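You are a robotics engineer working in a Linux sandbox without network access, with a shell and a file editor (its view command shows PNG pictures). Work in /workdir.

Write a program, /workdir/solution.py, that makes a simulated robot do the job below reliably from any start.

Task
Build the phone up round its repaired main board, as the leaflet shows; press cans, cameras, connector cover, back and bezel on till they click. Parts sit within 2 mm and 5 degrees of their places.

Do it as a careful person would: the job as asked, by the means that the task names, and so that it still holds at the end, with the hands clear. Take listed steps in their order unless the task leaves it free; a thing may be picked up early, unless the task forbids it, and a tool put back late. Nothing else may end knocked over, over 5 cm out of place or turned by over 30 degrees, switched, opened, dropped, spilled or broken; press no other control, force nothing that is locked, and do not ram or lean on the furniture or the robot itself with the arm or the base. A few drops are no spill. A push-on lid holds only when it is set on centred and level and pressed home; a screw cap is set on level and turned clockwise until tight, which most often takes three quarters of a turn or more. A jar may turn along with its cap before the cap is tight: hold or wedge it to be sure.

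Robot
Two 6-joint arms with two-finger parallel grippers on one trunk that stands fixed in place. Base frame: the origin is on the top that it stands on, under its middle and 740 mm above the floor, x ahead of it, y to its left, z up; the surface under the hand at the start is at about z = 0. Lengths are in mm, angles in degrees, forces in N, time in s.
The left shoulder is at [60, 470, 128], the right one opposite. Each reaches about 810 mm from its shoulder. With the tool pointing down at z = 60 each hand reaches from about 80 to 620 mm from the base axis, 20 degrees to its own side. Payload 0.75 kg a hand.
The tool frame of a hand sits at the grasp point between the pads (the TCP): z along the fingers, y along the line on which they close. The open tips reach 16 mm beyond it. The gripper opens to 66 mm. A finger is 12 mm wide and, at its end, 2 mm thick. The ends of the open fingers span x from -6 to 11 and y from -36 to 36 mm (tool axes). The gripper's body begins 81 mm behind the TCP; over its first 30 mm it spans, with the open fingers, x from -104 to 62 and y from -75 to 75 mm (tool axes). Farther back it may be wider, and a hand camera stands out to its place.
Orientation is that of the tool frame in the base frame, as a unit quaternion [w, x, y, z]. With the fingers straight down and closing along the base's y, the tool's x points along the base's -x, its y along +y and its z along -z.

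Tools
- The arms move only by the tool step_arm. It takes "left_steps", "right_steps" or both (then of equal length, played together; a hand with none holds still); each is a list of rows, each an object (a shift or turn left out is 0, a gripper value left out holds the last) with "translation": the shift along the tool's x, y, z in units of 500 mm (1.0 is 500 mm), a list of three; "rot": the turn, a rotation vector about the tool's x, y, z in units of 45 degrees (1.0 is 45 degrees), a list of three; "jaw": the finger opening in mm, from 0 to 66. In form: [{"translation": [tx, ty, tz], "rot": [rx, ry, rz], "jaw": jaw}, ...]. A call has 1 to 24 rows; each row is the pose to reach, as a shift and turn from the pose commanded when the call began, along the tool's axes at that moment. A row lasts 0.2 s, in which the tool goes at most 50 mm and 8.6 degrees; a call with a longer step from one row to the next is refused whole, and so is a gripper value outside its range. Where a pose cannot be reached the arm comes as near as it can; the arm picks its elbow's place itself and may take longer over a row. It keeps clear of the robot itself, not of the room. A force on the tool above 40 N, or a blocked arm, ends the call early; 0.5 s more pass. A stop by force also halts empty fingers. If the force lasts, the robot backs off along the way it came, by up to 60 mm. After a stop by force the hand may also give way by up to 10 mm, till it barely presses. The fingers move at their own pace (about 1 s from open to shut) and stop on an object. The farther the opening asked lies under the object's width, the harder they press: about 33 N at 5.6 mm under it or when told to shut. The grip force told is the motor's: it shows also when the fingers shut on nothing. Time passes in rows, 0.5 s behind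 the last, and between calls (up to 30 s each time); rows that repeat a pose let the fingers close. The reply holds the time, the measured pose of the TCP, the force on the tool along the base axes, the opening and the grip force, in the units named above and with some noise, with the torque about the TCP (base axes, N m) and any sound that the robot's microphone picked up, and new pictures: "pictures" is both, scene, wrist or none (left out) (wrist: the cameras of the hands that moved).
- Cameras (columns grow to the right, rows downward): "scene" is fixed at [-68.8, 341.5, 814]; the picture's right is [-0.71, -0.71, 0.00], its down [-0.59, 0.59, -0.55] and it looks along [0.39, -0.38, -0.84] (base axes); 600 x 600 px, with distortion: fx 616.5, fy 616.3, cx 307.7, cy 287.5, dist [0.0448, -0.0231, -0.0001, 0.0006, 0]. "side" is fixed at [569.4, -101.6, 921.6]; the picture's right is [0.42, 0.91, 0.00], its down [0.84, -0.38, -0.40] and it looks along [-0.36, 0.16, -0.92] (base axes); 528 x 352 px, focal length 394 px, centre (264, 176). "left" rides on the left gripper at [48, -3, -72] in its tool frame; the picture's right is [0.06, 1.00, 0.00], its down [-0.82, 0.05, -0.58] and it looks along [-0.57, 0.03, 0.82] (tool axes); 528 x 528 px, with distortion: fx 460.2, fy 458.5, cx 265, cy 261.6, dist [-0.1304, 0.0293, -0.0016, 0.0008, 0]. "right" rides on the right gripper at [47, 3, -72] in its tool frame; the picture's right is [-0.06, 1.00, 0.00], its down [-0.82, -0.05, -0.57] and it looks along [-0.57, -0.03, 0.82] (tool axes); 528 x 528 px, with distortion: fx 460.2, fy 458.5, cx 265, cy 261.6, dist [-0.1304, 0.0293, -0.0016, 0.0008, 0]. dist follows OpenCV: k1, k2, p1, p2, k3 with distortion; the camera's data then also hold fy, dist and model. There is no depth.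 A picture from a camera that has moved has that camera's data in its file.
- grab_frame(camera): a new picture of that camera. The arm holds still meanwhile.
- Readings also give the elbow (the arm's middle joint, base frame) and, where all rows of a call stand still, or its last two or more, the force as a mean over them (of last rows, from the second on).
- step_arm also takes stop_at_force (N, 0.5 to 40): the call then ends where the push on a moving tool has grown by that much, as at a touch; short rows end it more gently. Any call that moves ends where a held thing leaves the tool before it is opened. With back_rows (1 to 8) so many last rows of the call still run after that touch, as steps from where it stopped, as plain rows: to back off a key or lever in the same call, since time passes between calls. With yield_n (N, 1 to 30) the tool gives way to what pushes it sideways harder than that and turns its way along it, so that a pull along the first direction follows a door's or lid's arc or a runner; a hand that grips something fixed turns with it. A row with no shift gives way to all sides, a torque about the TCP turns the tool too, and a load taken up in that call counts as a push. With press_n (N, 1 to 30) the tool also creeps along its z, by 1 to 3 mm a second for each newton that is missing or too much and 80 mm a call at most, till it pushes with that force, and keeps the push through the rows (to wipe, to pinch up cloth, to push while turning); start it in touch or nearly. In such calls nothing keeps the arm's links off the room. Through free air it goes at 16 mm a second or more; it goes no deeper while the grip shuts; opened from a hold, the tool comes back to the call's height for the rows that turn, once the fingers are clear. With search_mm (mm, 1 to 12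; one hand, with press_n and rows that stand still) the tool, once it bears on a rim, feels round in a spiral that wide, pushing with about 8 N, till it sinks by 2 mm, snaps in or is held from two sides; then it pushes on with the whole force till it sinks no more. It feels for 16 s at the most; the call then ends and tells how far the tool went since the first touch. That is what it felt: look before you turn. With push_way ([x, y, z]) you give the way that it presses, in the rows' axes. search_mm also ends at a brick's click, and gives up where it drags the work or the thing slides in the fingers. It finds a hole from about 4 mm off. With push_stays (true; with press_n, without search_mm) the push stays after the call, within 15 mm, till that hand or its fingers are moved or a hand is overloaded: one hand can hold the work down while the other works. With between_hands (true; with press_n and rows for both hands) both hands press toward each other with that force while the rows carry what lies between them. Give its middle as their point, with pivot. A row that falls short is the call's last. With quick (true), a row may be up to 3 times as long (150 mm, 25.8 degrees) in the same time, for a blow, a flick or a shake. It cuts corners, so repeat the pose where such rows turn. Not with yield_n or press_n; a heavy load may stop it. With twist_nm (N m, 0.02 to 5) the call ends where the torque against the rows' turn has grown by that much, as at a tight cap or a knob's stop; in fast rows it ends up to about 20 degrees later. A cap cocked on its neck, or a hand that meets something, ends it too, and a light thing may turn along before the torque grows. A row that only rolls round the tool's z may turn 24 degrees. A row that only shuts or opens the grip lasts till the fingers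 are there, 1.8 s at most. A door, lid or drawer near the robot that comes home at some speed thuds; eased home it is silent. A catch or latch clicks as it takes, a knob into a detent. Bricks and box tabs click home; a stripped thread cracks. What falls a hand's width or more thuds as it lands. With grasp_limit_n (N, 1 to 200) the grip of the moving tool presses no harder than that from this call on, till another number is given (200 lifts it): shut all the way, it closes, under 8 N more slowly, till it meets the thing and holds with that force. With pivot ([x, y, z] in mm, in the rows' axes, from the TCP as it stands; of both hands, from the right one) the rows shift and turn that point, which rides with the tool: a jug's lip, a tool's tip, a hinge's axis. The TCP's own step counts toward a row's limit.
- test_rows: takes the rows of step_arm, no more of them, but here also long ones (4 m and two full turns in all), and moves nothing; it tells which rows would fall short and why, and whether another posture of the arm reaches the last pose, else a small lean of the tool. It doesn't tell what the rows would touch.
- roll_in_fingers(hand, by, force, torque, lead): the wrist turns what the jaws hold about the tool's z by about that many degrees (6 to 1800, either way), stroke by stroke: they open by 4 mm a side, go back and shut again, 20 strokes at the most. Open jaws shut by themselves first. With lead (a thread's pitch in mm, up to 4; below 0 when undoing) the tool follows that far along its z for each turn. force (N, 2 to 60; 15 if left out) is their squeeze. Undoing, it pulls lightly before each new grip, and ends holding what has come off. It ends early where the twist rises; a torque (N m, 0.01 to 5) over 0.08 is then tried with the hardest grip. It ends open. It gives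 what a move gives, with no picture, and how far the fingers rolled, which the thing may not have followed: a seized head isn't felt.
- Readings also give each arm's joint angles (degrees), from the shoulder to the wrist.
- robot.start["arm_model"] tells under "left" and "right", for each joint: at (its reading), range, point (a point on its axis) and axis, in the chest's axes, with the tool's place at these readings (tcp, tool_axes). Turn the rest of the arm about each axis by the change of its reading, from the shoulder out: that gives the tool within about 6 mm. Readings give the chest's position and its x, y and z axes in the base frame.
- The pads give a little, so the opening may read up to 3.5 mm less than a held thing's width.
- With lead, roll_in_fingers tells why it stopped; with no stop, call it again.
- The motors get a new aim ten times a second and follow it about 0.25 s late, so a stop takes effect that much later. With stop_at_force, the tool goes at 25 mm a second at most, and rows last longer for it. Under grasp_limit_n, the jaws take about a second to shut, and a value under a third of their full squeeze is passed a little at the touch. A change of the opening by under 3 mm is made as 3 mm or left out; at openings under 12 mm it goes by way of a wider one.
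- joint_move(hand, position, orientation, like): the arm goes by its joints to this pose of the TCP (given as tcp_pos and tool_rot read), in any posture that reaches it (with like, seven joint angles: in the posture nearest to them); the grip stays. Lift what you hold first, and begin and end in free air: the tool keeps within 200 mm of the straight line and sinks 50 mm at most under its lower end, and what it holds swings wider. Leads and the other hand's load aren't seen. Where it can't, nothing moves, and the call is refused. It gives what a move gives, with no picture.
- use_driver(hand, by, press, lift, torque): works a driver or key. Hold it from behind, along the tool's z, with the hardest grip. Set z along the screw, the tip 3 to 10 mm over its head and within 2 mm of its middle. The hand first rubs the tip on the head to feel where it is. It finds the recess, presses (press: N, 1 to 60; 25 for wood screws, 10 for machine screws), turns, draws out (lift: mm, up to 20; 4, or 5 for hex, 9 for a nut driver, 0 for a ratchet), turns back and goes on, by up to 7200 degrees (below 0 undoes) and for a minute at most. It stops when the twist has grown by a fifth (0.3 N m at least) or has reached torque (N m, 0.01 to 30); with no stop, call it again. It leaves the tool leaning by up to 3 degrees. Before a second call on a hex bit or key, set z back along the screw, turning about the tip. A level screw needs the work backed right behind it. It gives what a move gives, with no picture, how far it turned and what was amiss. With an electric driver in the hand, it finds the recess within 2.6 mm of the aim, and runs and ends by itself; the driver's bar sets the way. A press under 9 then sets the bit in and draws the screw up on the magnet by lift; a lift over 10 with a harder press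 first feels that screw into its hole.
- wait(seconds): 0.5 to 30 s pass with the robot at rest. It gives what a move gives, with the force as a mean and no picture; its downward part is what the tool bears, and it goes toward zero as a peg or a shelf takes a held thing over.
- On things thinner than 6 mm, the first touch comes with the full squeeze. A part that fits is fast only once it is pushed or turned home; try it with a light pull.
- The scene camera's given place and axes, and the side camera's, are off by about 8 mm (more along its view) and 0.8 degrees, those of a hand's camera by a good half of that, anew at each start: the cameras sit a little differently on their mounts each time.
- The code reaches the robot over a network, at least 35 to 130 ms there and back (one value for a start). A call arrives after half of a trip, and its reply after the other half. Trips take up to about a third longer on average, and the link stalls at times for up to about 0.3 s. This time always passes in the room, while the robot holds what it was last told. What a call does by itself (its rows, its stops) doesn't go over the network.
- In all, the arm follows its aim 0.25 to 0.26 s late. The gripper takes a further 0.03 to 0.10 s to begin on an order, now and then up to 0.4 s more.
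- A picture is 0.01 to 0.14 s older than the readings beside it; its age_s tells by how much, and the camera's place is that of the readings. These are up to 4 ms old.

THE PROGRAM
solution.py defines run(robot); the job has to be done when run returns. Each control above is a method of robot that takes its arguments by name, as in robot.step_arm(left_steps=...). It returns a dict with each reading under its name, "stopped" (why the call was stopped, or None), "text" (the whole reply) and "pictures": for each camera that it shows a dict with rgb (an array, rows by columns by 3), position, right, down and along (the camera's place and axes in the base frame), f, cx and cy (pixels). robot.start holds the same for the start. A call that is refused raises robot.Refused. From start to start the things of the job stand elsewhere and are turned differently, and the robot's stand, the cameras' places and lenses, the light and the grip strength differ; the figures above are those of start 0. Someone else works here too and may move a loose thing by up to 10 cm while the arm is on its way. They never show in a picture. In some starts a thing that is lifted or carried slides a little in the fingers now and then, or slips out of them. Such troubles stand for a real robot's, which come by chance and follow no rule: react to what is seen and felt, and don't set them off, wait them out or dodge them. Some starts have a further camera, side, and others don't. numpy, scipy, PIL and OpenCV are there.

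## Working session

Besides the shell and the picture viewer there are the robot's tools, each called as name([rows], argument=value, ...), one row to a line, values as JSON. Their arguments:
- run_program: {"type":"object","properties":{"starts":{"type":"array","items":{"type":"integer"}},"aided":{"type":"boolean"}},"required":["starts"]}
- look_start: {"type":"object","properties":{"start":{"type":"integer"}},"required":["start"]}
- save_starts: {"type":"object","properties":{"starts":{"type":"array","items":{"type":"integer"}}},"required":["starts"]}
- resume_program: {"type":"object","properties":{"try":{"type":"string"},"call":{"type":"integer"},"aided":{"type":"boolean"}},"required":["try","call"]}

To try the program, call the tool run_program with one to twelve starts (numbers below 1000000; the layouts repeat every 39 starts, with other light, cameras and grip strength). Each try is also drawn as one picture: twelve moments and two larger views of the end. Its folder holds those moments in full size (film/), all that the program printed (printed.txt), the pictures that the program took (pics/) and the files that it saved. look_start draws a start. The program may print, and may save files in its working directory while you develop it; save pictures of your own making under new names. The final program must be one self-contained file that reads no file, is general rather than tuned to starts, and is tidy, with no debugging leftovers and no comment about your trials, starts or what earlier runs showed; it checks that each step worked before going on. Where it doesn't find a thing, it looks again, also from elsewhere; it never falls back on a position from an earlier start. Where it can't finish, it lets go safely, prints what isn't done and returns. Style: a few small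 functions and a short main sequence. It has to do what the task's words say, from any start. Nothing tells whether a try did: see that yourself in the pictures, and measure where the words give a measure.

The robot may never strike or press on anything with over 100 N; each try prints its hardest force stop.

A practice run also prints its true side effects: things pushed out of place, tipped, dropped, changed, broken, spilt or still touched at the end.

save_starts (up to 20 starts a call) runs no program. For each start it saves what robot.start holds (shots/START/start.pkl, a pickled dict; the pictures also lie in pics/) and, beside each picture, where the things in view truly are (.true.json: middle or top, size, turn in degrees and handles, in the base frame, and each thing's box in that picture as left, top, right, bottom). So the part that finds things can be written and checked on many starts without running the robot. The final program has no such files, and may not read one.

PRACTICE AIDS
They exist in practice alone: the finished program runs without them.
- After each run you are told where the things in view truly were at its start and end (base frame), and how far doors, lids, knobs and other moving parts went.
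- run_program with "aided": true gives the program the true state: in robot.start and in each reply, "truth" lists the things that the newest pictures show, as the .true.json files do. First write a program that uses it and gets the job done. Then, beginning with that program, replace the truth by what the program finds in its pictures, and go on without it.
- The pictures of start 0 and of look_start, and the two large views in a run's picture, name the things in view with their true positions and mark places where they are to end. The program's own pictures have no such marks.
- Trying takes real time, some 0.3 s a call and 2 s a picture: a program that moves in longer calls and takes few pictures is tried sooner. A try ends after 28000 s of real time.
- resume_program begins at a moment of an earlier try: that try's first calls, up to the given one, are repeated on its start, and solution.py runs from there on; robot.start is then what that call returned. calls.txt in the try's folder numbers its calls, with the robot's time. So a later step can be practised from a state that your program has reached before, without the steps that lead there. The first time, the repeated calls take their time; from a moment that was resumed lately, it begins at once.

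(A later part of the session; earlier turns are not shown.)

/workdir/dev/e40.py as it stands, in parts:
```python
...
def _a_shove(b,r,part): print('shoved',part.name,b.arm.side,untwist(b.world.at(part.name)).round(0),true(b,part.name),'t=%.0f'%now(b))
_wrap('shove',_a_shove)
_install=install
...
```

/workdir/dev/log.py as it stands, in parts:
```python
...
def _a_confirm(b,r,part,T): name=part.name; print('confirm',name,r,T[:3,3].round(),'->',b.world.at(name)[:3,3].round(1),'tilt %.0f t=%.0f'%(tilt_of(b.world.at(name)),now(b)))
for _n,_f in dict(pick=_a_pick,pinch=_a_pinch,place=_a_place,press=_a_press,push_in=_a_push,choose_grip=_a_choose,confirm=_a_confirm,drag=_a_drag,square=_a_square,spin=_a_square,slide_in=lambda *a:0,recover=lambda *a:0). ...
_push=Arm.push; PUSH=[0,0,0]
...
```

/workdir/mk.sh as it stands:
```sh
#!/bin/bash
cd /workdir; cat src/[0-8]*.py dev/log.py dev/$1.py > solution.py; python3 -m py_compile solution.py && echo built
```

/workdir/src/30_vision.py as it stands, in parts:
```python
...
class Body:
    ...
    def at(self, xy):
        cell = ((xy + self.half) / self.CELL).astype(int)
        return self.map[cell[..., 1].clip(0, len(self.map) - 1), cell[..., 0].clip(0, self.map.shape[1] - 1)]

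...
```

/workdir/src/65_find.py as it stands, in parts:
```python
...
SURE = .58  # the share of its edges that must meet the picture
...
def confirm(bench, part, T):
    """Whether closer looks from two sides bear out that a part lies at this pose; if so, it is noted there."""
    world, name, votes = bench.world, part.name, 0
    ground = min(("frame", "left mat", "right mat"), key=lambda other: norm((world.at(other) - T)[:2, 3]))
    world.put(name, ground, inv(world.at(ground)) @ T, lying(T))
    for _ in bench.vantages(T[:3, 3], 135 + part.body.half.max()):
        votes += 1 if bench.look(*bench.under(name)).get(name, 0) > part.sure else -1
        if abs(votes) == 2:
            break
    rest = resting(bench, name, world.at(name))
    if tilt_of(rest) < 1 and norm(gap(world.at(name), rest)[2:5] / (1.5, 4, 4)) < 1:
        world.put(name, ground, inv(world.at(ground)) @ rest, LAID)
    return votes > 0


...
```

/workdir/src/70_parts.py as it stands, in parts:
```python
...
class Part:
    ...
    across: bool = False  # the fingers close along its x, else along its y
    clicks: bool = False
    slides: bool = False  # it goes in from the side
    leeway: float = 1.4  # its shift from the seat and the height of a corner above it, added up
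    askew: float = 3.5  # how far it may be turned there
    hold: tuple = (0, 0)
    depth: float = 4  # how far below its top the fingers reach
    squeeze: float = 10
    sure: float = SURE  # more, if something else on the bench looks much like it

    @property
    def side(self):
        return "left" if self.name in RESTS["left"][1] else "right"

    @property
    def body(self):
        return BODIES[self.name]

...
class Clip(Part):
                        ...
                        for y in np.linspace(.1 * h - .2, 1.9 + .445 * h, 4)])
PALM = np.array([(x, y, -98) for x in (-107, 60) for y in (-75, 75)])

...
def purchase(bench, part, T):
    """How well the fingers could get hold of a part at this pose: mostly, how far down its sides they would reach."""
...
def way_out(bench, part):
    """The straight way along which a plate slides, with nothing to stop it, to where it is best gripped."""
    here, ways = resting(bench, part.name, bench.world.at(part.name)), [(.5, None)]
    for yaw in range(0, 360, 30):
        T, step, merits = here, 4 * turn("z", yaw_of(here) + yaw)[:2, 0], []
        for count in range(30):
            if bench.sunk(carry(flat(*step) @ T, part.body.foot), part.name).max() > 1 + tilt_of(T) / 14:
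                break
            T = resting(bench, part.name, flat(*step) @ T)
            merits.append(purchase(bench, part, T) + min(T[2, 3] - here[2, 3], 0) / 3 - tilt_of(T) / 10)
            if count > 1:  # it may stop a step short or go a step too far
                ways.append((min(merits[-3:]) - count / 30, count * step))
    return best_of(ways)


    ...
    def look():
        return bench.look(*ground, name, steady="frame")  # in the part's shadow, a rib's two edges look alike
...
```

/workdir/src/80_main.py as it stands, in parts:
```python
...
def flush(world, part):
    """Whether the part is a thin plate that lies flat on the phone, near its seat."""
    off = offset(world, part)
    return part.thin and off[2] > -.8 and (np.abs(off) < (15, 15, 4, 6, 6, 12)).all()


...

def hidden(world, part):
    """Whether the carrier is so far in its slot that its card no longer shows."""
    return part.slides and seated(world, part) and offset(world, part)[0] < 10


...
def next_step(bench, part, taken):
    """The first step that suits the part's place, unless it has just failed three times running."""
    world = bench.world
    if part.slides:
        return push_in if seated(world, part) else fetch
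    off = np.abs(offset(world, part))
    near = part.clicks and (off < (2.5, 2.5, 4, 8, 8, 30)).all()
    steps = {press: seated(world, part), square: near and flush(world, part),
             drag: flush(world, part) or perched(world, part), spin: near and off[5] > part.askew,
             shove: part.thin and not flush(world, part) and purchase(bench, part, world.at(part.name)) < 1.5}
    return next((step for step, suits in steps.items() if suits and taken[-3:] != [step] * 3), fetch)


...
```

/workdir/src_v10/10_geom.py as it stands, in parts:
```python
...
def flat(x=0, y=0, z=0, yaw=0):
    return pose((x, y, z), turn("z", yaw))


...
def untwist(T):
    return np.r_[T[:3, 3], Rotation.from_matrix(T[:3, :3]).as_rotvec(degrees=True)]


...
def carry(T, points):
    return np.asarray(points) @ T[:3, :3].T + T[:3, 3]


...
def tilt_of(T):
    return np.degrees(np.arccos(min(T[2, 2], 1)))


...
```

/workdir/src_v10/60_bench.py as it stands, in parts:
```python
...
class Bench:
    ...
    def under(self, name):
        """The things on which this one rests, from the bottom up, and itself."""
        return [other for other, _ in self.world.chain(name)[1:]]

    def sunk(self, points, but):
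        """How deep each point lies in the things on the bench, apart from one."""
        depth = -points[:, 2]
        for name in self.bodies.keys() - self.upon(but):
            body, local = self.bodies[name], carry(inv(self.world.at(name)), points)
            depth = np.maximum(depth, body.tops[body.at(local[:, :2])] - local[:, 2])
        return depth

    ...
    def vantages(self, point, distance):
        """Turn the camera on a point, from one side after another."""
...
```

View /workdir/dev/m.png

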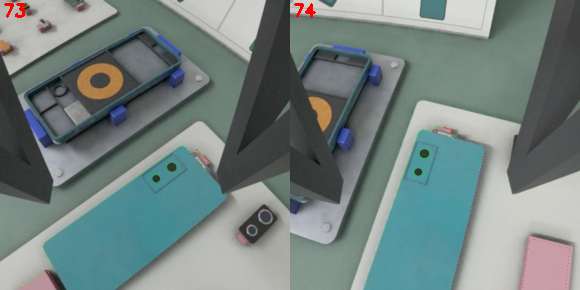

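```bash
cd /workdir && python3 - <<'EOF'
p='src/65_find.py'; s=open(p).read()
s=s.replace('''    for _ in bench.vantages(T[:3, 3], 135 + part.body.half.max()):
        votes += 1 if bench.look(*bench.under(name)).get(name, 0) > part.sure else -1
''','''    for _ in bench.vantages(T[:3, 3], 135 + part.body.half.max()):
        share = bench.look(*bench.under(name)).get(name, 0)
        votes += 1 if share > (part.sure if ground == "frame" else SURE) else -1
''')
open(p,'w').write(s)
p='src/70_parts.py'; s=open(p).read()
s=s.replace("sure: float = SURE  # more, if something else on the bench looks much like it","sure: float = SURE  # more, if something on the phone looks much like it")
s=s.replace('''            if bench.sunk(carry(flat(*step) @ T, part.body.foot), part.name).max() > 1 + tilt_of(T) / 14:
                break
''','''            snag = bench.sunk(carry(flat(*step) @ T, part.body.foot), part.name).max()
            if snag > 1 + tilt_of(T) / 14 or max(tilt_of(T), tilt_of(bench.world.at(part.name))) > STEEP:
                break
''')
s=s.replace('''PALM = np''','''STEEP = 19  # a plate that slants by more wedges when it is slid
PALM = np''')
open(p,'w').write(s)
EOF
sed -n '/^def way_out/,/^# ---/p' src/70_parts.py
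```

```text
def way_out(bench, part):
    """The straight way along which a plate slides, with nothing to stop it, to where it is best gripped."""
    here, ways = resting(bench, part.name, bench.world.at(part.name)), [(.5, None)]
    for yaw in range(0, 360, 30):
        T, step, merits = here, 4 * turn("z", yaw_of(here) + yaw)[:2, 0], []
        for count in range(30):
            snag = bench.sunk(carry(flat(*step) @ T, part.body.foot), part.name).max()
            if snag > 1 + tilt_of(T) / 14 or max(tilt_of(T), tilt_of(bench.world.at(part.name))) > STEEP:
                break
            T = resting(bench, part.name, flat(*step) @ T)
            merits.append(purchase(bench, part, T) + min(T[2, 3] - here[2, 3], 0) / 3 - tilt_of(T) / 10)
            if count > 1:  # it may stop a step short or go a step too far
                ways.append((min(merits[-3:]) - count / 30, count * step))
    return best_of(ways)


# ---------------------------------------------------------------- picking, placing and pressing
```

```bash
cd /workdir && python3 - <<'EOF'
p='src/70_parts.py'; s=open(p).read()
s=s.replace('''            snag = bench.sunk(carry(flat(*step) @ T, part.body.foot), part.name).max()
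            if snag > 1 + tilt_of(T) / 14 or max(tilt_of(T), tilt_of(bench.world.at(part.name))) > STEEP:
                break
''','''            snag = bench.sunk(carry(flat(*step) @ T, part.body.foot), part.name).max()
            if snag > 1 + tilt_of(T) / 14 or tilt_of(T) > STEEP:
                break
''')
open(p,'w').write(s)
p='src/80_main.py'; s=open(p).read()
s=s.replace('''def hidden(world, part):''','''def stranded(bench, part):
    """Whether the part is a thin plate that lies too low for the fingers, but could be slid."""
    here = bench.world.at(part.name)
    return part.thin and tilt_of(here) < STEEP and purchase(bench, part, here) < 1.5


def hidden(world, part):''')
s=s.replace('''             shove: part.thin and not flush(world, part) and purchase(bench, part, world.at(part.name)) < 1.5}''','''             shove: not flush(world, part) and stranded(bench, part)}''')
open(p,'w').write(s)
p='dev/log.py'; s=open(p).read()
s=s.replace("spin=_a_square,","spin=_a_square,shove=lambda b,r,part:print('shoved',part.name,untwist(b.world.at(part.name))),")
open(p,'w').write(s)
EOF
sed -i "s/^_wrap('shove',_a_shove)/_wrap('shove',_a_shove) /" dev/e40.py
cp -r src src_v11; ./mk.sh e26
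```

```text
built
```

run_program(starts=[133,134,135,136,137,138,139,140,141,142,143,144])

```text
start 133: the program ran to its end; ended at 1493 s after 967 calls; force stops 0; side effects: none; picture: runs/063_start133/film.png
truly, at the start (base frame, mm): repaired main board middle [260.0, 180.0, 16.0], turned -88.0 degrees; phone earpiece middle [383.0, 101.0, 15.0], turned -88.0 degrees; coin motor middle [263.0, 100.0, 15.0], turned -88.0 degrees; loudspeaker box middle [435.0, 191.0, 16.0], turned -88.0 degrees; small charging board middle [438.0, 121.0, 15.0], turned -88.0 degrees; flat phone battery middle [284.0, -180.0, 15.0], turned -86.0 degrees; charging coil plate middle [363.0, -175.0, 13.0], turned -86.0 degrees; sim card carrier middle [447.0, -157.0, 15.0], turned -86.0 degrees; large shield can middle [325.0, 192.0, 14.0], turned -88.0 degrees; small shield can middle [327.0, 147.0, 14.0], turned -88.0 degrees; connector cover middle [329.0, 99.0, 14.0], turned -88.0 degrees; large camera middle [380.0, 194.0, 15.0], turned -88.0 degrees; small camera middle [382.0, 149.0, 15.0], turned -88.0 degrees; teal phone back middle [340.0, -272.0, 14.0], turned -86.0 degrees; camera bezel middle [457.0, -229.0, 14.0], turned -86.0 degrees; open phone frame middle [358.0, -50.0, 27.0], turned -90.0 degrees
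truly, at the end (base frame, mm): repaired main board middle [398.0, -51.0, 28.0], turned -90.0 degrees; coin motor middle [316.0, -33.0, 27.0], turned -90.0 degrees; loudspeaker box middle [297.0, -33.0, 28.0], turned -90.0 degrees; small charging board middle [296.0, -62.0, 27.0], turned -89.0 degrees; flat phone battery middle [352.0, -50.0, 27.0], turned -90.0 degrees; charging coil plate middle [351.0, -51.0, 30.0], turned -90.0 degrees; large shield can middle [403.0, -52.0, 27.0], turned -90.0 degrees; small shield can middle [394.0, -71.0, 27.0], turned -90.0 degrees; large camera middle [407.0, -32.0, 28.0], turned -91.0 degrees; teal phone back middle [358.0, -50.0, 32.0], turned -90.0 degrees; camera bezel middle [400.0, -31.0, 34.0], turned -92.0 degrees; black spacer middle [343.0, -527.0, 10.0], turned -90.0 degrees; small heat pad middle [275.0, -553.0, 10.0], turned -90.0 degrees; wide parts board middle [367.0, -225.0, 7.0], turned -86.0 degrees; thumb nut middle [391.0, -527.0, 12.0], turned -90.0 degrees; black spacer middle [343.0, -572.0, 10.0], turned -90.0 degrees
The phone is built up.

start 134: the program ran to its end; ended at 1446 s after 890 calls; force stops 0; side effects: none; picture: runs/063_start134/film.png
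truly, at the start (base frame, mm): repaired main board middle [231.0, 229.0, 16.0], turned -115.0 degrees; phone earpiece middle [304.0, 103.0, 15.0], turned -115.0 degrees; coin motor middle [197.0, 157.0, 15.0], turned -115.0 degrees; loudspeaker box middle [392.0, 160.0, 16.0], turned -115.0 degrees; small charging board middle [362.0, 96.0, 15.0], turned -115.0 degrees; flat phone battery middle [246.0, -194.0, 15.0], turned -86.0 degrees; charging coil plate middle [326.0, -189.0, 13.0], turned -86.0 degrees; sim card carrier middle [410.0, -171.0, 15.0], turned -86.0 degrees; large shield can middle [294.0, 211.0, 14.0], turned -115.0 degrees; small shield can middle [275.0, 170.0, 14.0], turned -115.0 degrees; connector cover middle [255.0, 127.0, 14.0], turned -115.0 degrees; large camera middle [344.0, 187.0, 15.0], turned -115.0 degrees; small camera middle [325.0, 147.0, 15.0], turned -115.0 degrees; teal phone back middle [302.0, -286.0, 14.0], turned -86.0 degrees; camera bezel middle [420.0, -242.0, 14.0], turned -86.0 degrees; open phone frame middle [308.0, -50.0, 27.0], turned -90.0 degrees
truly, at the end (base frame, mm): repaired main board middle [348.0, -51.0, 28.0], turned -90.0 degrees; coin motor middle [265.0, -33.0, 27.0], turned -90.0 degrees; loudspeaker box middle [246.0, -33.0, 28.0], turned -91.0 degrees; small charging board middle [247.0, -62.0, 27.0], turned -91.0 degrees; flat phone battery middle [301.0, -50.0, 27.0], turned -90.0 degrees; charging coil plate middle [301.0, -51.0, 30.0], turned -90.0 degrees; sim card carrier middle [265.0, -70.0, 27.0], turned -89.0 degrees; large shield can middle [353.0, -52.0, 27.0], turned -90.0 degrees; small shield can middle [344.0, -71.0, 27.0], turned -90.0 degrees; connector cover middle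 [335.0, -52.0, 27.0], turned -90.0 degrees; large camera middle [357.0, -32.0, 28.0], turned -89.0 degrees; teal phone back middle [308.0, -50.0, 32.0], turned -90.0 degrees; camera bezel middle [349.0, -31.0, 34.0], turned -90.0 degrees; black spacer middle [293.0, -527.0, 10.0], turned -90.0 degrees; wide parts board middle [329.0, -239.0, 7.0], turned -86.0 degrees; thumb nut middle [341.0, -527.0, 12.0], turned -90.0 degrees
The phone is built up.

start 135: the program ran to its end; ended at 1777 s after 1130 calls; force stops 0; side effects: none; picture: runs/063_start135/film.png
truly, at the start (base frame, mm): repaired main board middle [219.0, 218.0, 16.0], turned -96.0 degrees; phone earpiece middle [330.0, 123.0, 15.0], turned -96.0 degrees; coin motor middle [211.0, 139.0, 15.0], turned -96.0 degrees; loudspeaker box middle [394.0, 205.0, 16.0], turned -96.0 degrees; small charging board middle [386.0, 135.0, 15.0], turned -96.0 degrees; flat phone battery middle [181.0, -217.0, 15.0], turned -93.0 degrees; charging coil plate middle [261.0, -222.0, 13.0], turned -93.0 degrees; sim card carrier middle [347.0, -215.0, 15.0], turned -93.0 degrees; large shield can middle [285.0, 221.0, 14.0], turned -96.0 degrees; small shield can middle [280.0, 177.0, 14.0], turned -96.0 degrees; connector cover middle [275.0, 129.0, 14.0], turned -96.0 degrees; large camera middle [340.0, 216.0, 15.0], turned -96.0 degrees; small camera middle [335.0, 171.0, 15.0], turned -96.0 degrees; teal phone back middle [226.0, -315.0, 14.0], turned -93.0 degrees; camera bezel middle [347.0, -287.0, 14.0], turned -93.0 degrees; open phone frame middle [308.0, -50.0, 27.0], turned -90.0 degrees
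truly, at the end (base frame, mm): repaired main board middle [349.0, -50.0, 28.0], turned -89.0 degrees; coin motor middle [265.0, -33.0, 27.0], turned -90.0 degrees; loudspeaker box middle [247.0, -33.0, 28.0], turned -90.0 degrees; small charging board middle [247.0, -63.0, 27.0], turned -90.0 degrees; flat phone battery middle [301.0, -51.0, 27.0], turned -90.0 degrees; charging coil plate middle [301.0, -51.0, 30.0], turned -90.0 degrees; sim card carrier middle [265.0, -70.0, 27.0], turned -90.0 degrees; large shield can middle [354.0, -51.0, 27.0], turned -89.0 degrees; connector cover middle [335.0, -51.0, 27.0], turned -89.0 degrees; teal phone back middle [308.0, -50.0, 32.0], turned -90.0 degrees; camera bezel middle [349.0, -31.0, 34.0], turned -90.0 degrees; wide parts board middle [258.0, -264.0, 7.0], turned -93.0 degrees; black spacer middle [293.0, -527.0, 10.0], turned -90.0 degrees; thumb nut middle [341.0, -527.0, 12.0], turned -90.0 degrees; small heat pad middle [225.0, -553.0, 10.0], turned -90.0 degrees; black spacer middle [293.0, -572.0, 10.0], turned -90.0 degrees
BAD placed small can on main board [ 0.2  -0.39  0.2  -0.5  -0.03  3.72]
regrip large camera 12.0 [ 0.53 -0.01 -0.3 ]
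back: stopped in row 9 (right hand): the held thing left the tool
confirm back True [ 235. -261.    9.] -> [ 235.1 -260.6    9.5] tilt 8 t=1391
confirm back True [ 236. -232.   13.] -> [ 235.8 -231.9   12.7] tilt 12 t=1460
shoved back [ 235.79 -231.87   12.66    9.77    8.42  -87.74]
grip back right [ 0.   28.88 -1.34] yaw -90 lean 0 frame
bezel: the bezel is not where it should be
confirm bezel False [ 341. -279.   13.] -> [ 340.7 -279.6   12.9] tilt 0 t=1639
confirm bezel True [ 333. -265.    5.] -> [ 332.6 -264.7    5. ] tilt 0 t=1650
grip bezel right [0. 0. 0.] yaw -0 lean 0 back
regrip bezel 32.4 [ 0.07 -0.05  0.22]
The phone is built up.

start 136: the program ran to its end; ended at 1745 s after 1145 calls; force stops 0; side effects: none; picture: runs/063_start136/film.png
truly, at the start (base frame, mm): repaired main board middle [228.0, 138.0, 16.0], turned -93.0 degrees; phone earpiece middle [343.0, 48.0, 15.0], turned -93.0 degrees; coin motor middle [224.0, 58.0, 15.0], turned -93.0 degrees; loudspeaker box middle [403.0, 133.0, 16.0], turned -93.0 degrees; small charging board middle [399.0, 63.0, 15.0], turned -93.0 degrees; flat phone battery middle [191.0, -194.0, 15.0], turned -88.0 degrees; charging coil plate middle [271.0, -192.0, 13.0], turned -88.0 degrees; sim card carrier middle [355.0, -177.0, 15.0], turned -88.0 degrees; large shield can middle [294.0, 144.0, 14.0], turned -93.0 degrees; small shield can middle [291.0, 99.0, 14.0], turned -93.0 degrees; connector cover middle [289.0, 51.0, 14.0], turned -93.0 degrees; large camera middle [348.0, 141.0, 15.0], turned -93.0 degrees; small camera middle [346.0, 96.0, 15.0], turned -93.0 degrees; teal phone back middle [244.0, -288.0, 14.0], turned -88.0 degrees; camera bezel middle [363.0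, -249.0, 14.0], turned -88.0 degrees; open phone frame middle [358.0, -50.0, 27.0], turned -90.0 degrees
truly, at the end (base frame, mm): repaired main board middle [398.0, -50.0, 28.0], turned -90.0 degrees; coin motor middle [315.0, -33.0, 27.0], turned -90.0 degrees; loudspeaker box middle [296.0, -33.0, 28.0], turned -90.0 degrees; small charging board middle [297.0, -62.0, 27.0], turned -90.0 degrees; flat phone battery middle [351.0, -51.0, 27.0], turned -90.0 degrees; charging coil plate middle [352.0, -51.0, 30.0], turned -90.0 degrees; sim card carrier middle [316.0, -70.0, 27.0], turned -90.0 degrees; large shield can middle [403.0, -51.0, 27.0], turned -89.0 degrees; small shield can middle [394.0, -70.0, 27.0], turned -90.0 degrees; connector cover middle [385.0, -51.0, 27.0], turned -90.0 degrees; large camera middle [407.0, -31.0, 28.0], turned -90.0 degrees; teal phone back middle [358.0, -50.0, 32.0], turned -90.0 degrees; camera bezel middle [399.0, -32.0, 34.0], turned -90.0 degrees; wide parts board middle [272.0, -242.0, 7.0], turned -88.0 degrees; black spacer middle [343.0, -527.0, 10.0], turned -90.0 degrees; small heat pad middle [275.0, -553.0, 10.0], turned -90.0 degrees
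BAD placed earpiece on frame [-0.6  -3.72  0.26 -8.72  3.18  4.42]
grip earpiece left [-0.    0.17  4.6 ] yaw -90 lean 44 frame
earpiece: the earpiece is not where it should be
confirm earpiece True [417. -48.  25.] -> [420.2 -48.5  24.3] tilt 4 t=1000
back: stopped in row 7 (right hand): the held thing left the tool
confirm back True [ 237. -294.   13.] -> [ 237.1 -294.3   12.9] tilt 0 t=1528
The phone is built up.

start 137: the program ran to its end; ended at 1546 s after 944 calls; force stops 0; side effects: none; picture: runs/063_start137/film.png
truly, at the start (base frame, mm): repaired main board middle [200.0, 190.0, 16.0], turned -75.0 degrees; phone earpiece middle [337.0, 140.0, 15.0], turned -75.0 degrees; coin motor middle [221.0, 113.0, 15.0], turned -75.0 degrees; loudspeaker box middle [368.0, 239.0, 16.0], turned -75.0 degrees; small charging board middle [386.0, 172.0, 15.0], turned -75.0 degrees; flat phone battery middle [235.0, -222.0, 15.0], turned -57.0 degrees; charging coil plate middle [302.0, -178.0, 13.0], turned -57.0 degrees; sim card carrier middle [367.0, -122.0, 15.0], turned -57.0 degrees; large shield can middle [261.0, 216.0, 14.0], turned -75.0 degrees; small shield can middle [272.0, 173.0, 14.0], turned -75.0 degrees; connector cover middle [284.0, 126.0, 14.0], turned -75.0 degrees; large camera middle [314.0, 230.0, 15.0], turned -75.0 degrees; small camera middle [325.0, 187.0, 15.0], turned -75.0 degrees; teal phone back middle [328.0, -274.0, 14.0], turned -57.0 degrees; camera bezel middle [410.0, -180.0, 14.0], turned -57.0 degrees; open phone frame middle [358.0, 0.0, 27.0], turned -90.0 degrees
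truly, at the end (base frame, mm): repaired main board middle [399.0, 1.0, 28.0], turned -90.0 degrees; loudspeaker box middle [297.0, 18.0, 28.0], turned -90.0 degrees; small charging board middle [297.0, -12.0, 27.0], turned -91.0 degrees; flat phone battery middle [351.0, 1.0, 27.0], turned -90.0 degrees; charging coil plate middle [351.0, 1.0, 30.0], turned -90.0 degrees; large shield can middle [404.0, 0.0, 27.0], turned -90.0 degrees; small shield can middle [395.0, -19.0, 27.0], turned -90.0 degrees; teal phone back middle [358.0, 0.0, 32.0], turned -90.0 degrees; camera bezel middle [399.0, 19.0, 34.0], turned -92.0 degrees; small heat pad middle [275.0, -503.0, 10.0], turned -90.0 degrees; black spacer middle [343.0, -477.0, 10.0], turned -90.0 degrees; thumb nut middle [391.0, -477.0, 12.0], turned -90.0 degrees; black spacer middle [343.0, -522.0, 10.0], turned -90.0 degrees; wide parts board middle [329.0, -220.0, 7.0], turned -57.0 degrees; thumb nut middle [391.0, -522.0, 12.0], turned -90.0 degrees; small parts board middle [291.0, 178.0, 7.0], turned -75.0 degrees
BAD pushed [ 0.3 -0.  -0.   0.   0.   0. ]
The phone is built up.

start 138: the program ran to its end; ended at 1659 s after 1001 calls; force stops 1, the hardest at 40 N; side effects: none; picture: runs/063_start138/film.png
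truly, at the start (base frame, mm): repaired main board middle [165.0, 200.0, 16.0], turned -70.0 degrees; phone earpiece middle [307.0, 164.0, 15.0], turned -70.0 degrees; coin motor middle [193.0, 125.0, 15.0], turned -70.0 degrees; loudspeaker box middle [328.0, 265.0, 16.0], turned -70.0 degrees; small charging board middle [352.0, 200.0, 15.0], turned -70.0 degrees; flat phone battery middle [182.0, -208.0, 15.0], turned -57.0 degrees; charging coil plate middle [249.0, -165.0, 13.0], turned -57.0 degrees; sim card carrier middle [314.0, -109.0, 15.0], turned -57.0 degrees; large shield can middle [223.0, 232.0, 14.0], turned -70.0 degrees; small shield can middle [238.0, 190.0, 14.0], turned -70.0 degrees; connector cover middle [255.0, 145.0, 14.0], turned -70.0 degrees; large camera middle [274.0, 251.0, 15.0], turned -70.0 degrees; small camera middle [290.0, 209.0, 15.0], turned -70.0 degrees; teal phone back middle [275.0, -261.0, 14.0], turned -57.0 degrees; camera bezel middle [357.0, -167.0, 14.0], turned -57.0 degrees; thumb nut middle [391.0, -477.0, 12.0], turned -90.0 degrees
truly, at the end (base frame, mm): repaired main board middle [399.0, 1.0, 28.0], turned -90.0 degrees; loudspeaker box middle [297.0, 18.0, 28.0], turned -90.0 degrees; small charging board middle [296.0, -12.0, 27.0], turned -90.0 degrees; flat phone battery middle [351.0, 0.0, 27.0], turned -90.0 degrees; charging coil plate middle [352.0, 1.0, 30.0], turned -90.0 degrees; sim card carrier middle [316.0, -19.0, 27.0], turned -90.0 degrees; large shield can middle [404.0, 0.0, 27.0], turned -90.0 degrees; teal phone back middle [358.0, 0.0, 32.0], turned -90.0 degrees; camera bezel middle [400.0, 19.0, 34.0], turned -91.0 degrees; small heat pad middle [275.0, -503.0, 10.0], turned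 -90.0 degrees; black spacer middle [343.0, -477.0, 10.0], turned -90.0 degrees; thumb nut middle [391.0, -477.0, 12.0], turned -90.0 degrees; wide parts board middle [276.0, -207.0, 7.0], turned -57.0 degrees; small parts board middle [257.0, 196.0, 7.0], turned -69.0 degrees; thumb nut middle [391.0, -522.0, 12.0], turned -90.0 degrees; customer mainboard middle [276.0, -593.0, 15.0], turned -90.0 degrees
connector cover: stopped in row 4 (left hand): the force on the tool passed its limit at 40 N (the readings are from after the stop)
confirm connector cover True [380.   3.  27.] -> [380.9   2.8  27.2] tilt 0 t=713
battery: stopped in row 9 (right hand): the held thing left the tool
confirm battery True [ 210. -154.   13.] -> [ 210.4 -153.8   12.8] tilt 21 t=1121
grip battery right [ 0.    0.   -0.12] yaw -0 lean 4 frame
The phone is built up.

start 139: the program ran to its end; ended at 1535 s after 974 calls; force stops 1, the hardest at 40 N; side effects: none; picture: runs/063_start139/film.png
truly, at the start (base frame, mm): repaired main board middle [106.0, 213.0, 16.0], turned -99.0 degrees; phone earpiece middle [212.0, 113.0, 15.0], turned -99.0 degrees; coin motor middle [94.0, 134.0, 15.0], turned -99.0 degrees; loudspeaker box middle [279.0, 192.0, 16.0], turned -99.0 degrees; small charging board middle [269.0, 123.0, 15.0], turned -99.0 degrees; flat phone battery middle [213.0, -193.0, 15.0], turned -71.0 degrees; charging coil plate middle [289.0, -167.0, 13.0], turned -71.0 degrees; sim card carrier middle [366.0, -129.0, 15.0], turned -71.0 degrees; large shield can middle [171.0, 214.0, 14.0], turned -99.0 degrees; small shield can middle [165.0, 169.0, 14.0], turned -99.0 degrees; connector cover middle [158.0, 122.0, 14.0], turned -99.0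 degrees; large camera middle [226.0, 205.0, 15.0], turned -99.0 degrees; small camera middle [219.0, 161.0, 15.0], turned -99.0 degrees; teal phone back middle [291.0, -267.0, 14.0], turned -71.0 degrees; camera bezel middle [394.0, -195.0, 14.0], turned -71.0 degrees; thumb nut middle [341.0, -477.0, 12.0], turned -90.0 degrees
truly, at the end (base frame, mm): repaired main board middle [349.0, 0.0, 28.0], turned -90.0 degrees; loudspeaker box middle [246.0, 17.0, 28.0], turned -90.0 degrees; small charging board middle [247.0, -12.0, 27.0], turned -90.0 degrees; flat phone battery middle [301.0, 0.0, 27.0], turned -90.0 degrees; charging coil plate middle [301.0, 0.0, 30.0], turned -90.0 degrees; sim card carrier middle [266.0, -19.0, 27.0], turned -90.0 degrees; large shield can middle [354.0, -1.0, 27.0], turned -88.0 degrees; small shield can middle [345.0, -20.0, 27.0], turned -87.0 degrees; large camera middle [358.0, 19.0, 28.0], turned -90.0 degrees; teal phone back middle [308.0, 0.0, 32.0], turned -90.0 degrees; camera bezel middle [349.0, 19.0, 34.0], turned -91.0 degrees; black spacer middle [293.0, -477.0, 10.0], turned -90.0 degrees; small heat pad middle [225.0, -503.0, 10.0], turned -90.0 degrees; thumb nut middle [341.0, -477.0, 12.0], turned -90.0 degrees; black spacer middle [293.0, -522.0, 10.0], turned -90.0 degrees; thumb nut middle [341.0, -522.0, 12.0], turned -90.0 degrees
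large can: stopped in row 3 (right hand): the force on the tool passed its limit at 40 N (the readings are from after the stop)
confirm large can True [353.  -1.  27.] -> [352.6  -2.9  27.2] tilt 0 t=271
The phone is built up.

start 140: the program ran to its end; ended at 1513 s after 904 calls; force stops 0; side effects: none; picture: runs/063_start140/film.png
truly, at the start (base frame, mm): repaired main board middle [169.0, 203.0, 16.0], turned -108.0 degrees; phone earpiece middle [258.0, 88.0, 15.0], turned -108.0 degrees; coin motor middle [145.0, 127.0, 15.0], turned -108.0 degrees; loudspeaker box middle [338.0, 155.0, 16.0], turned -108.0 degrees; small charging board middle [316.0, 88.0, 15.0], turned -108.0 degrees; flat phone battery middle [259.0, -178.0, 15.0], turned -93.0 degrees; charging coil plate middle [339.0, -182.0, 13.0], turned -93.0 degrees; sim card carrier middle [424.0, -174.0, 15.0], turned -93.0 degrees; large shield can middle [234.0, 193.0, 14.0], turned -108.0 degrees; small shield can middle [221.0, 150.0, 14.0], turned -108.0 degrees; connector cover middle [206.0, 105.0, 14.0], turned -108.0 degrees; large camera middle [287.0, 176.0, 15.0], turned -108.0 degrees; small camera middle [273.0, 133.0, 15.0], turned -108.0 degrees; teal phone back middle [304.0, -275.0, 14.0], turned -93.0 degrees; camera bezel middle [426.0, -246.0, 14.0], turned -93.0 degrees; open phone frame middle [358.0, -50.0, 27.0], turned -90.0 degrees
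truly, at the end (base frame, mm): repaired main board middle [398.0, -51.0, 28.0], turned -90.0 degrees; coin motor middle [315.0, -33.0, 27.0], turned -90.0 degrees; loudspeaker box middle [296.0, -33.0, 28.0], turned -90.0 degrees; small charging board middle [297.0, -62.0, 27.0], turned -89.0 degrees; flat phone battery middle [351.0, -50.0, 27.0], turned -90.0 degrees; charging coil plate middle [351.0, -50.0, 30.0], turned -90.0 degrees; sim card carrier middle [315.0, -70.0, 27.0], turned -90.0 degrees; large shield can middle [403.0, -52.0, 27.0], turned -90.0 degrees; connector cover middle [385.0, -52.0, 27.0], turned -88.0 degrees; teal phone back middle [358.0, -50.0, 32.0], turned -90.0 degrees; camera bezel middle [400.0, -32.0, 34.0], turned -90.0 degrees; wide parts board middle [337.0, -232.0, 7.0], turned -93.0 degrees; black spacer middle [343.0, -527.0, 10.0], turned -90.0 degrees; small heat pad middle [275.0, -553.0, 10.0], turned -90.0 degrees; thumb nut middle [391.0, -527.0, 12.0], turned -90.0 degrees; black spacer middle [343.0, -572.0, 10.0], turned -90.0 degrees
The phone is built up.

start 141: the program ran to its end; ended at 1669 s after 1083 calls; force stops 0; side effects: none; picture: runs/063_start141/film.png
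truly, at the start (base frame, mm): repaired main board middle [184.0, 196.0, 16.0], turned -106.0 degrees; phone earpiece middle [277.0, 84.0, 15.0], turned -106.0 degrees; coin motor middle [162.0, 119.0, 15.0], turned -106.0 degrees; loudspeaker box middle [354.0, 154.0, 16.0], turned -106.0 degrees; small charging board middle [335.0, 87.0, 15.0], turned -106.0 degrees; flat phone battery middle [188.0, -193.0, 15.0], turned -98.0 degrees; charging coil plate middle [267.0, -205.0, 13.0], turned -98.0 degrees; sim card carrier middle [353.0, -206.0, 15.0], turned -98.0 degrees; large shield can middle [249.0, 188.0, 14.0], turned -106.0 degrees; small shield can middle [237.0, 145.0, 14.0], turned -106.0 degrees; connector cover middle [224.0, 99.0, 14.0], turned -106.0 degrees; large camera middle [302.0, 174.0, 15.0], turned -106.0 degrees; small camera middle [290.0, 130.0, 15.0], turned -106.0 degrees; teal phone back middle [224.0, -295.0, 14.0], turned -98.0 degrees; camera bezel middle [347.0, -278.0, 14.0], turned -98.0 degrees; open phone frame middle [308.0, -50.0, 27.0], turned -90.0 degrees
truly, at the end (base frame, mm): repaired main board middle [349.0, -50.0, 28.0], turned -90.0 degrees; coin motor middle [266.0, -33.0, 27.0], turned -91.0 degrees; loudspeaker box middle [247.0, -33.0, 28.0], turned -90.0 degrees; small charging board middle [247.0, -62.0, 27.0], turned -90.0 degrees; flat phone battery middle [301.0, -50.0, 27.0], turned -90.0 degrees; charging coil plate middle [302.0, -51.0, 30.0], turned -90.0 degrees; sim card carrier middle [266.0, -70.0, 27.0], turned -90.0 degrees; large shield can middle [354.0, -51.0, 27.0], turned -90.0 degrees; small shield can middle [345.0, -70.0, 27.0], turned -90.0 degrees; connector cover middle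 [336.0, -51.0, 27.0], turned -90.0 degrees; large camera middle [359.0, -31.0, 28.0], turned -90.0 degrees; teal phone back middle [308.0, -50.0, 32.0], turned -91.0 degrees; camera bezel middle [350.0, -32.0, 34.0], turned -91.0 degrees; wide parts board middle [260.0, -255.0, 7.0], turned -98.0 degrees; black spacer middle [293.0, -527.0, 10.0], turned -90.0 degrees; thumb nut middle [341.0, -527.0, 12.0], turned -90.0 degrees
regrip large camera 11.8 [-1.19  0.04  0.06]
The phone is built up.

start 142: the program ran to its end; ended at 1664 s after 1065 calls; force stops 2, the hardest at 40 N; side effects: none; picture: runs/063_start142/film.png
truly, at the start (base frame, mm): repaired main board middle [255.0, 249.0, 16.0], turned -110.0 degrees; phone earpiece middle [340.0, 130.0, 15.0], turned -110.0 degrees; coin motor middle [228.0, 173.0, 15.0], turned -110.0 degrees; loudspeaker box middle [422.0, 195.0, 16.0], turned -110.0 degrees; small charging board middle [398.0, 129.0, 15.0], turned -110.0 degrees; flat phone battery middle [260.0, -222.0, 15.0], turned -69.0 degrees; charging coil plate middle [334.0, -193.0, 13.0], turned -69.0 degrees; sim card carrier middle [409.0, -151.0, 15.0], turned -69.0 degrees; large shield can middle [320.0, 236.0, 14.0], turned -110.0 degrees; small shield can middle [305.0, 194.0, 14.0], turned -110.0 degrees; connector cover middle [289.0, 149.0, 14.0], turned -110.0 degrees; large camera middle [372.0, 218.0, 15.0], turned -110.0 degrees; small camera middle [357.0, 175.0, 15.0], turned -110.0 degrees; teal phone back middle [341.0, -293.0, 14.0], turned -69.0 degrees; camera bezel middle [440.0, -216.0, 14.0], turned -69.0 degrees; open phone frame middle [358.0, 0.0, 27.0], turned -90.0 degrees
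truly, at the end (base frame, mm): repaired main board middle [399.0, 1.0, 28.0], turned -90.0 degrees; loudspeaker box middle [296.0, 18.0, 28.0], turned -89.0 degrees; small charging board middle [297.0, -11.0, 27.0], turned -90.0 degrees; flat phone battery middle [351.0, 1.0, 27.0], turned -90.0 degrees; charging coil plate middle [351.0, 0.0, 30.0], turned -90.0 degrees; sim card carrier middle [315.0, -20.0, 27.0], turned -90.0 degrees; large shield can middle [404.0, 0.0, 27.0], turned -90.0 degrees; teal phone back middle [358.0, 0.0, 32.0], turned -90.0 degrees; camera bezel middle [400.0, 19.0, 34.0], turned -90.0 degrees; small heat pad middle [275.0, -503.0, 10.0], turned -90.0 degrees; black spacer middle [343.0, -477.0, 10.0], turned -90.0 degrees; thumb nut middle [391.0, -477.0, 12.0], turned -90.0 degrees; wide parts board middle [353.0, -240.0, 7.0], turned -69.0 degrees; black spacer middle [343.0, -522.0, 10.0], turned -90.0 degrees; thumb nut middle [391.0, -522.0, 12.0], turned -90.0 degrees; small parts board middle [324.0, 187.0, 7.0], turned -110.0 degrees
connector cover: stopped in row 3 (left hand): the force on the tool passed its limit at 40 N (the readings are from after the stop)
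confirm connector cover True [391.   5.  27.] -> [390.9   4.9  27.3] tilt 0 t=729
connector cover: stopped in row 2 (left hand): the force on the tool passed its limit at 40 N (the readings are from after the stop)
confirm connector cover True [391.   5.  27.] -> [390.9   4.9  27.3] tilt 0 t=788
The phone is built up.

start 143: the program ran to its end; ended at 1594 s after 993 calls; force stops 0; side effects: none; picture: runs/063_start143/film.png
truly, at the start (base frame, mm): repaired main board middle [210.0, 206.0, 16.0], turned -108.0 degrees; phone earpiece middle [299.0, 90.0, 15.0], turned -108.0 degrees; coin motor middle [185.0, 129.0, 15.0], turned -108.0 degrees; loudspeaker box middle [378.0, 157.0, 16.0], turned -108.0 degrees; small charging board middle [356.0, 90.0, 15.0], turned -108.0 degrees; flat phone battery middle [119.0, -212.0, 15.0], turned -86.0 degrees; charging coil plate middle [199.0, -207.0, 13.0], turned -86.0 degrees; sim card carrier middle [283.0, -190.0, 15.0], turned -86.0 degrees; large shield can middle [275.0, 195.0, 14.0], turned -108.0 degrees; small shield can middle [261.0, 152.0, 14.0], turned -108.0 degrees; connector cover middle [246.0, 107.0, 14.0], turned -108.0 degrees; large camera middle [327.0, 178.0, 15.0], turned -108.0 degrees; small camera middle [313.0, 135.0, 15.0], turned -108.0 degrees; teal phone back middle [175.0, -304.0, 14.0], turned -86.0 degrees; camera bezel middle [292.0, -261.0, 14.0], turned -86.0 degrees; open phone frame middle [308.0, -50.0, 27.0], turned -90.0 degrees
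truly, at the end (base frame, mm): repaired main board middle [348.0, -51.0, 28.0], turned -90.0 degrees; coin motor middle [265.0, -34.0, 27.0], turned -90.0 degrees; loudspeaker box middle [247.0, -33.0, 28.0], turned -90.0 degrees; small charging board middle [246.0, -62.0, 27.0], turned -90.0 degrees; flat phone battery middle [302.0, -50.0, 27.0], turned -90.0 degrees; charging coil plate middle [301.0, -50.0, 30.0], turned -91.0 degrees; sim card carrier middle [266.0, -70.0, 27.0], turned -90.0 degrees; large shield can middle [353.0, -52.0, 27.0], turned -90.0 degrees; small shield can middle [344.0, -71.0, 27.0], turned -90.0 degrees; connector cover middle [335.0, -52.0, 27.0], turned -89.0 degrees; large camera middle [357.0, -32.0, 28.0], turned -90.0 degrees; teal phone back middle [308.0, -50.0, 32.0], turned -90.0 degrees; camera bezel middle [350.0, -32.0, 34.0], turned -91.0 degrees; wide parts board middle [202.0, -257.0, 7.0], turned -86.0 degrees; black spacer middle [293.0, -527.0, 10.0], turned -90.0 degrees; thumb nut middle [341.0, -527.0, 12.0], turned -90.0 degrees
SIM carrier: the SIM carrier is not where it should be
confirm SIM carrier True [264. -80.  25.] -> [265.1 -79.8  25.4] tilt 1 t=1267
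SIM carrier: the SIM carrier is not where it should be
confirm SIM carrier True [264. -80.  25.] -> [264.9 -78.4  25.1] tilt 1 t=1325
The phone is built up.

start 144: the program ran to its end; ended at 1523 s after 965 calls; force stops 0; side effects: none; picture: runs/063_start144/film.png
truly, at the start (base frame, mm): repaired main board middle [147.0, 187.0, 16.0], turned -90.0 degrees; phone earpiece middle [268.0, 105.0, 15.0], turned -90.0 degrees; coin motor middle [148.0, 107.0, 15.0], turned -90.0 degrees; loudspeaker box middle [322.0, 194.0, 16.0], turned -90.0 degrees; small charging board middle [323.0, 124.0, 15.0], turned -90.0 degrees; flat phone battery middle [238.0, -161.0, 15.0], turned -101.0 degrees; charging coil plate middle [316.0, -176.0, 13.0], turned -101.0 degrees; sim card carrier middle [402.0, -181.0, 15.0], turned -101.0 degrees; large shield can middle [212.0, 198.0, 14.0], turned -90.0 degrees; small shield can middle [213.0, 153.0, 14.0], turned -90.0 degrees; connector cover middle [213.0, 105.0, 14.0], turned -90.0 degrees; large camera middle [267.0, 198.0, 15.0], turned -90.0 degrees; small camera middle [268.0, 153.0, 15.0], turned -90.0 degrees; teal phone back middle [269.0, -264.0, 14.0], turned -101.0 degrees; camera bezel middle [393.0, -252.0, 14.0], turned -101.0 degrees; open phone frame middle [308.0, -50.0, 27.0], turned -90.0 degrees
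truly, at the end (base frame, mm): repaired main board middle [348.0, -51.0, 28.0], turned -90.0 degrees; coin motor middle [266.0, -34.0, 27.0], turned -90.0 degrees; loudspeaker box middle [246.0, -32.0, 28.0], turned -90.0 degrees; small charging board middle [247.0, -62.0, 27.0], turned -90.0 degrees; flat phone battery middle [301.0, -51.0, 27.0], turned -90.0 degrees; charging coil plate middle [302.0, -51.0, 30.0], turned -90.0 degrees; sim card carrier middle [265.0, -70.0, 27.0], turned -90.0 degrees; large shield can middle [353.0, -52.0, 27.0], turned -90.0 degrees; connector cover middle [335.0, -52.0, 27.0], turned -91.0 degrees; teal phone back middle [308.0, -50.0, 32.0], turned -90.0 degrees; camera bezel middle [349.0, -32.0, 34.0], turned -90.0 degrees; wide parts board middle [307.0, -225.0, 7.0], turned -101.0 degrees; black spacer middle [293.0, -527.0, 10.0], turned -90.0 degrees; thumb nut middle [341.0, -527.0, 12.0], turned -90.0 degrees; small heat pad middle [225.0, -553.0, 10.0], turned -90.0 degrees; black spacer middle [293.0, -572.0, 10.0], turned -90.0 degrees
battery: stopped in row 7 (right hand): the held thing left the tool
confirm battery True [ 242. -160.   13.] -> [ 242.4 -160.2   13. ] tilt 0 t=1048
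The phone is built up.
```

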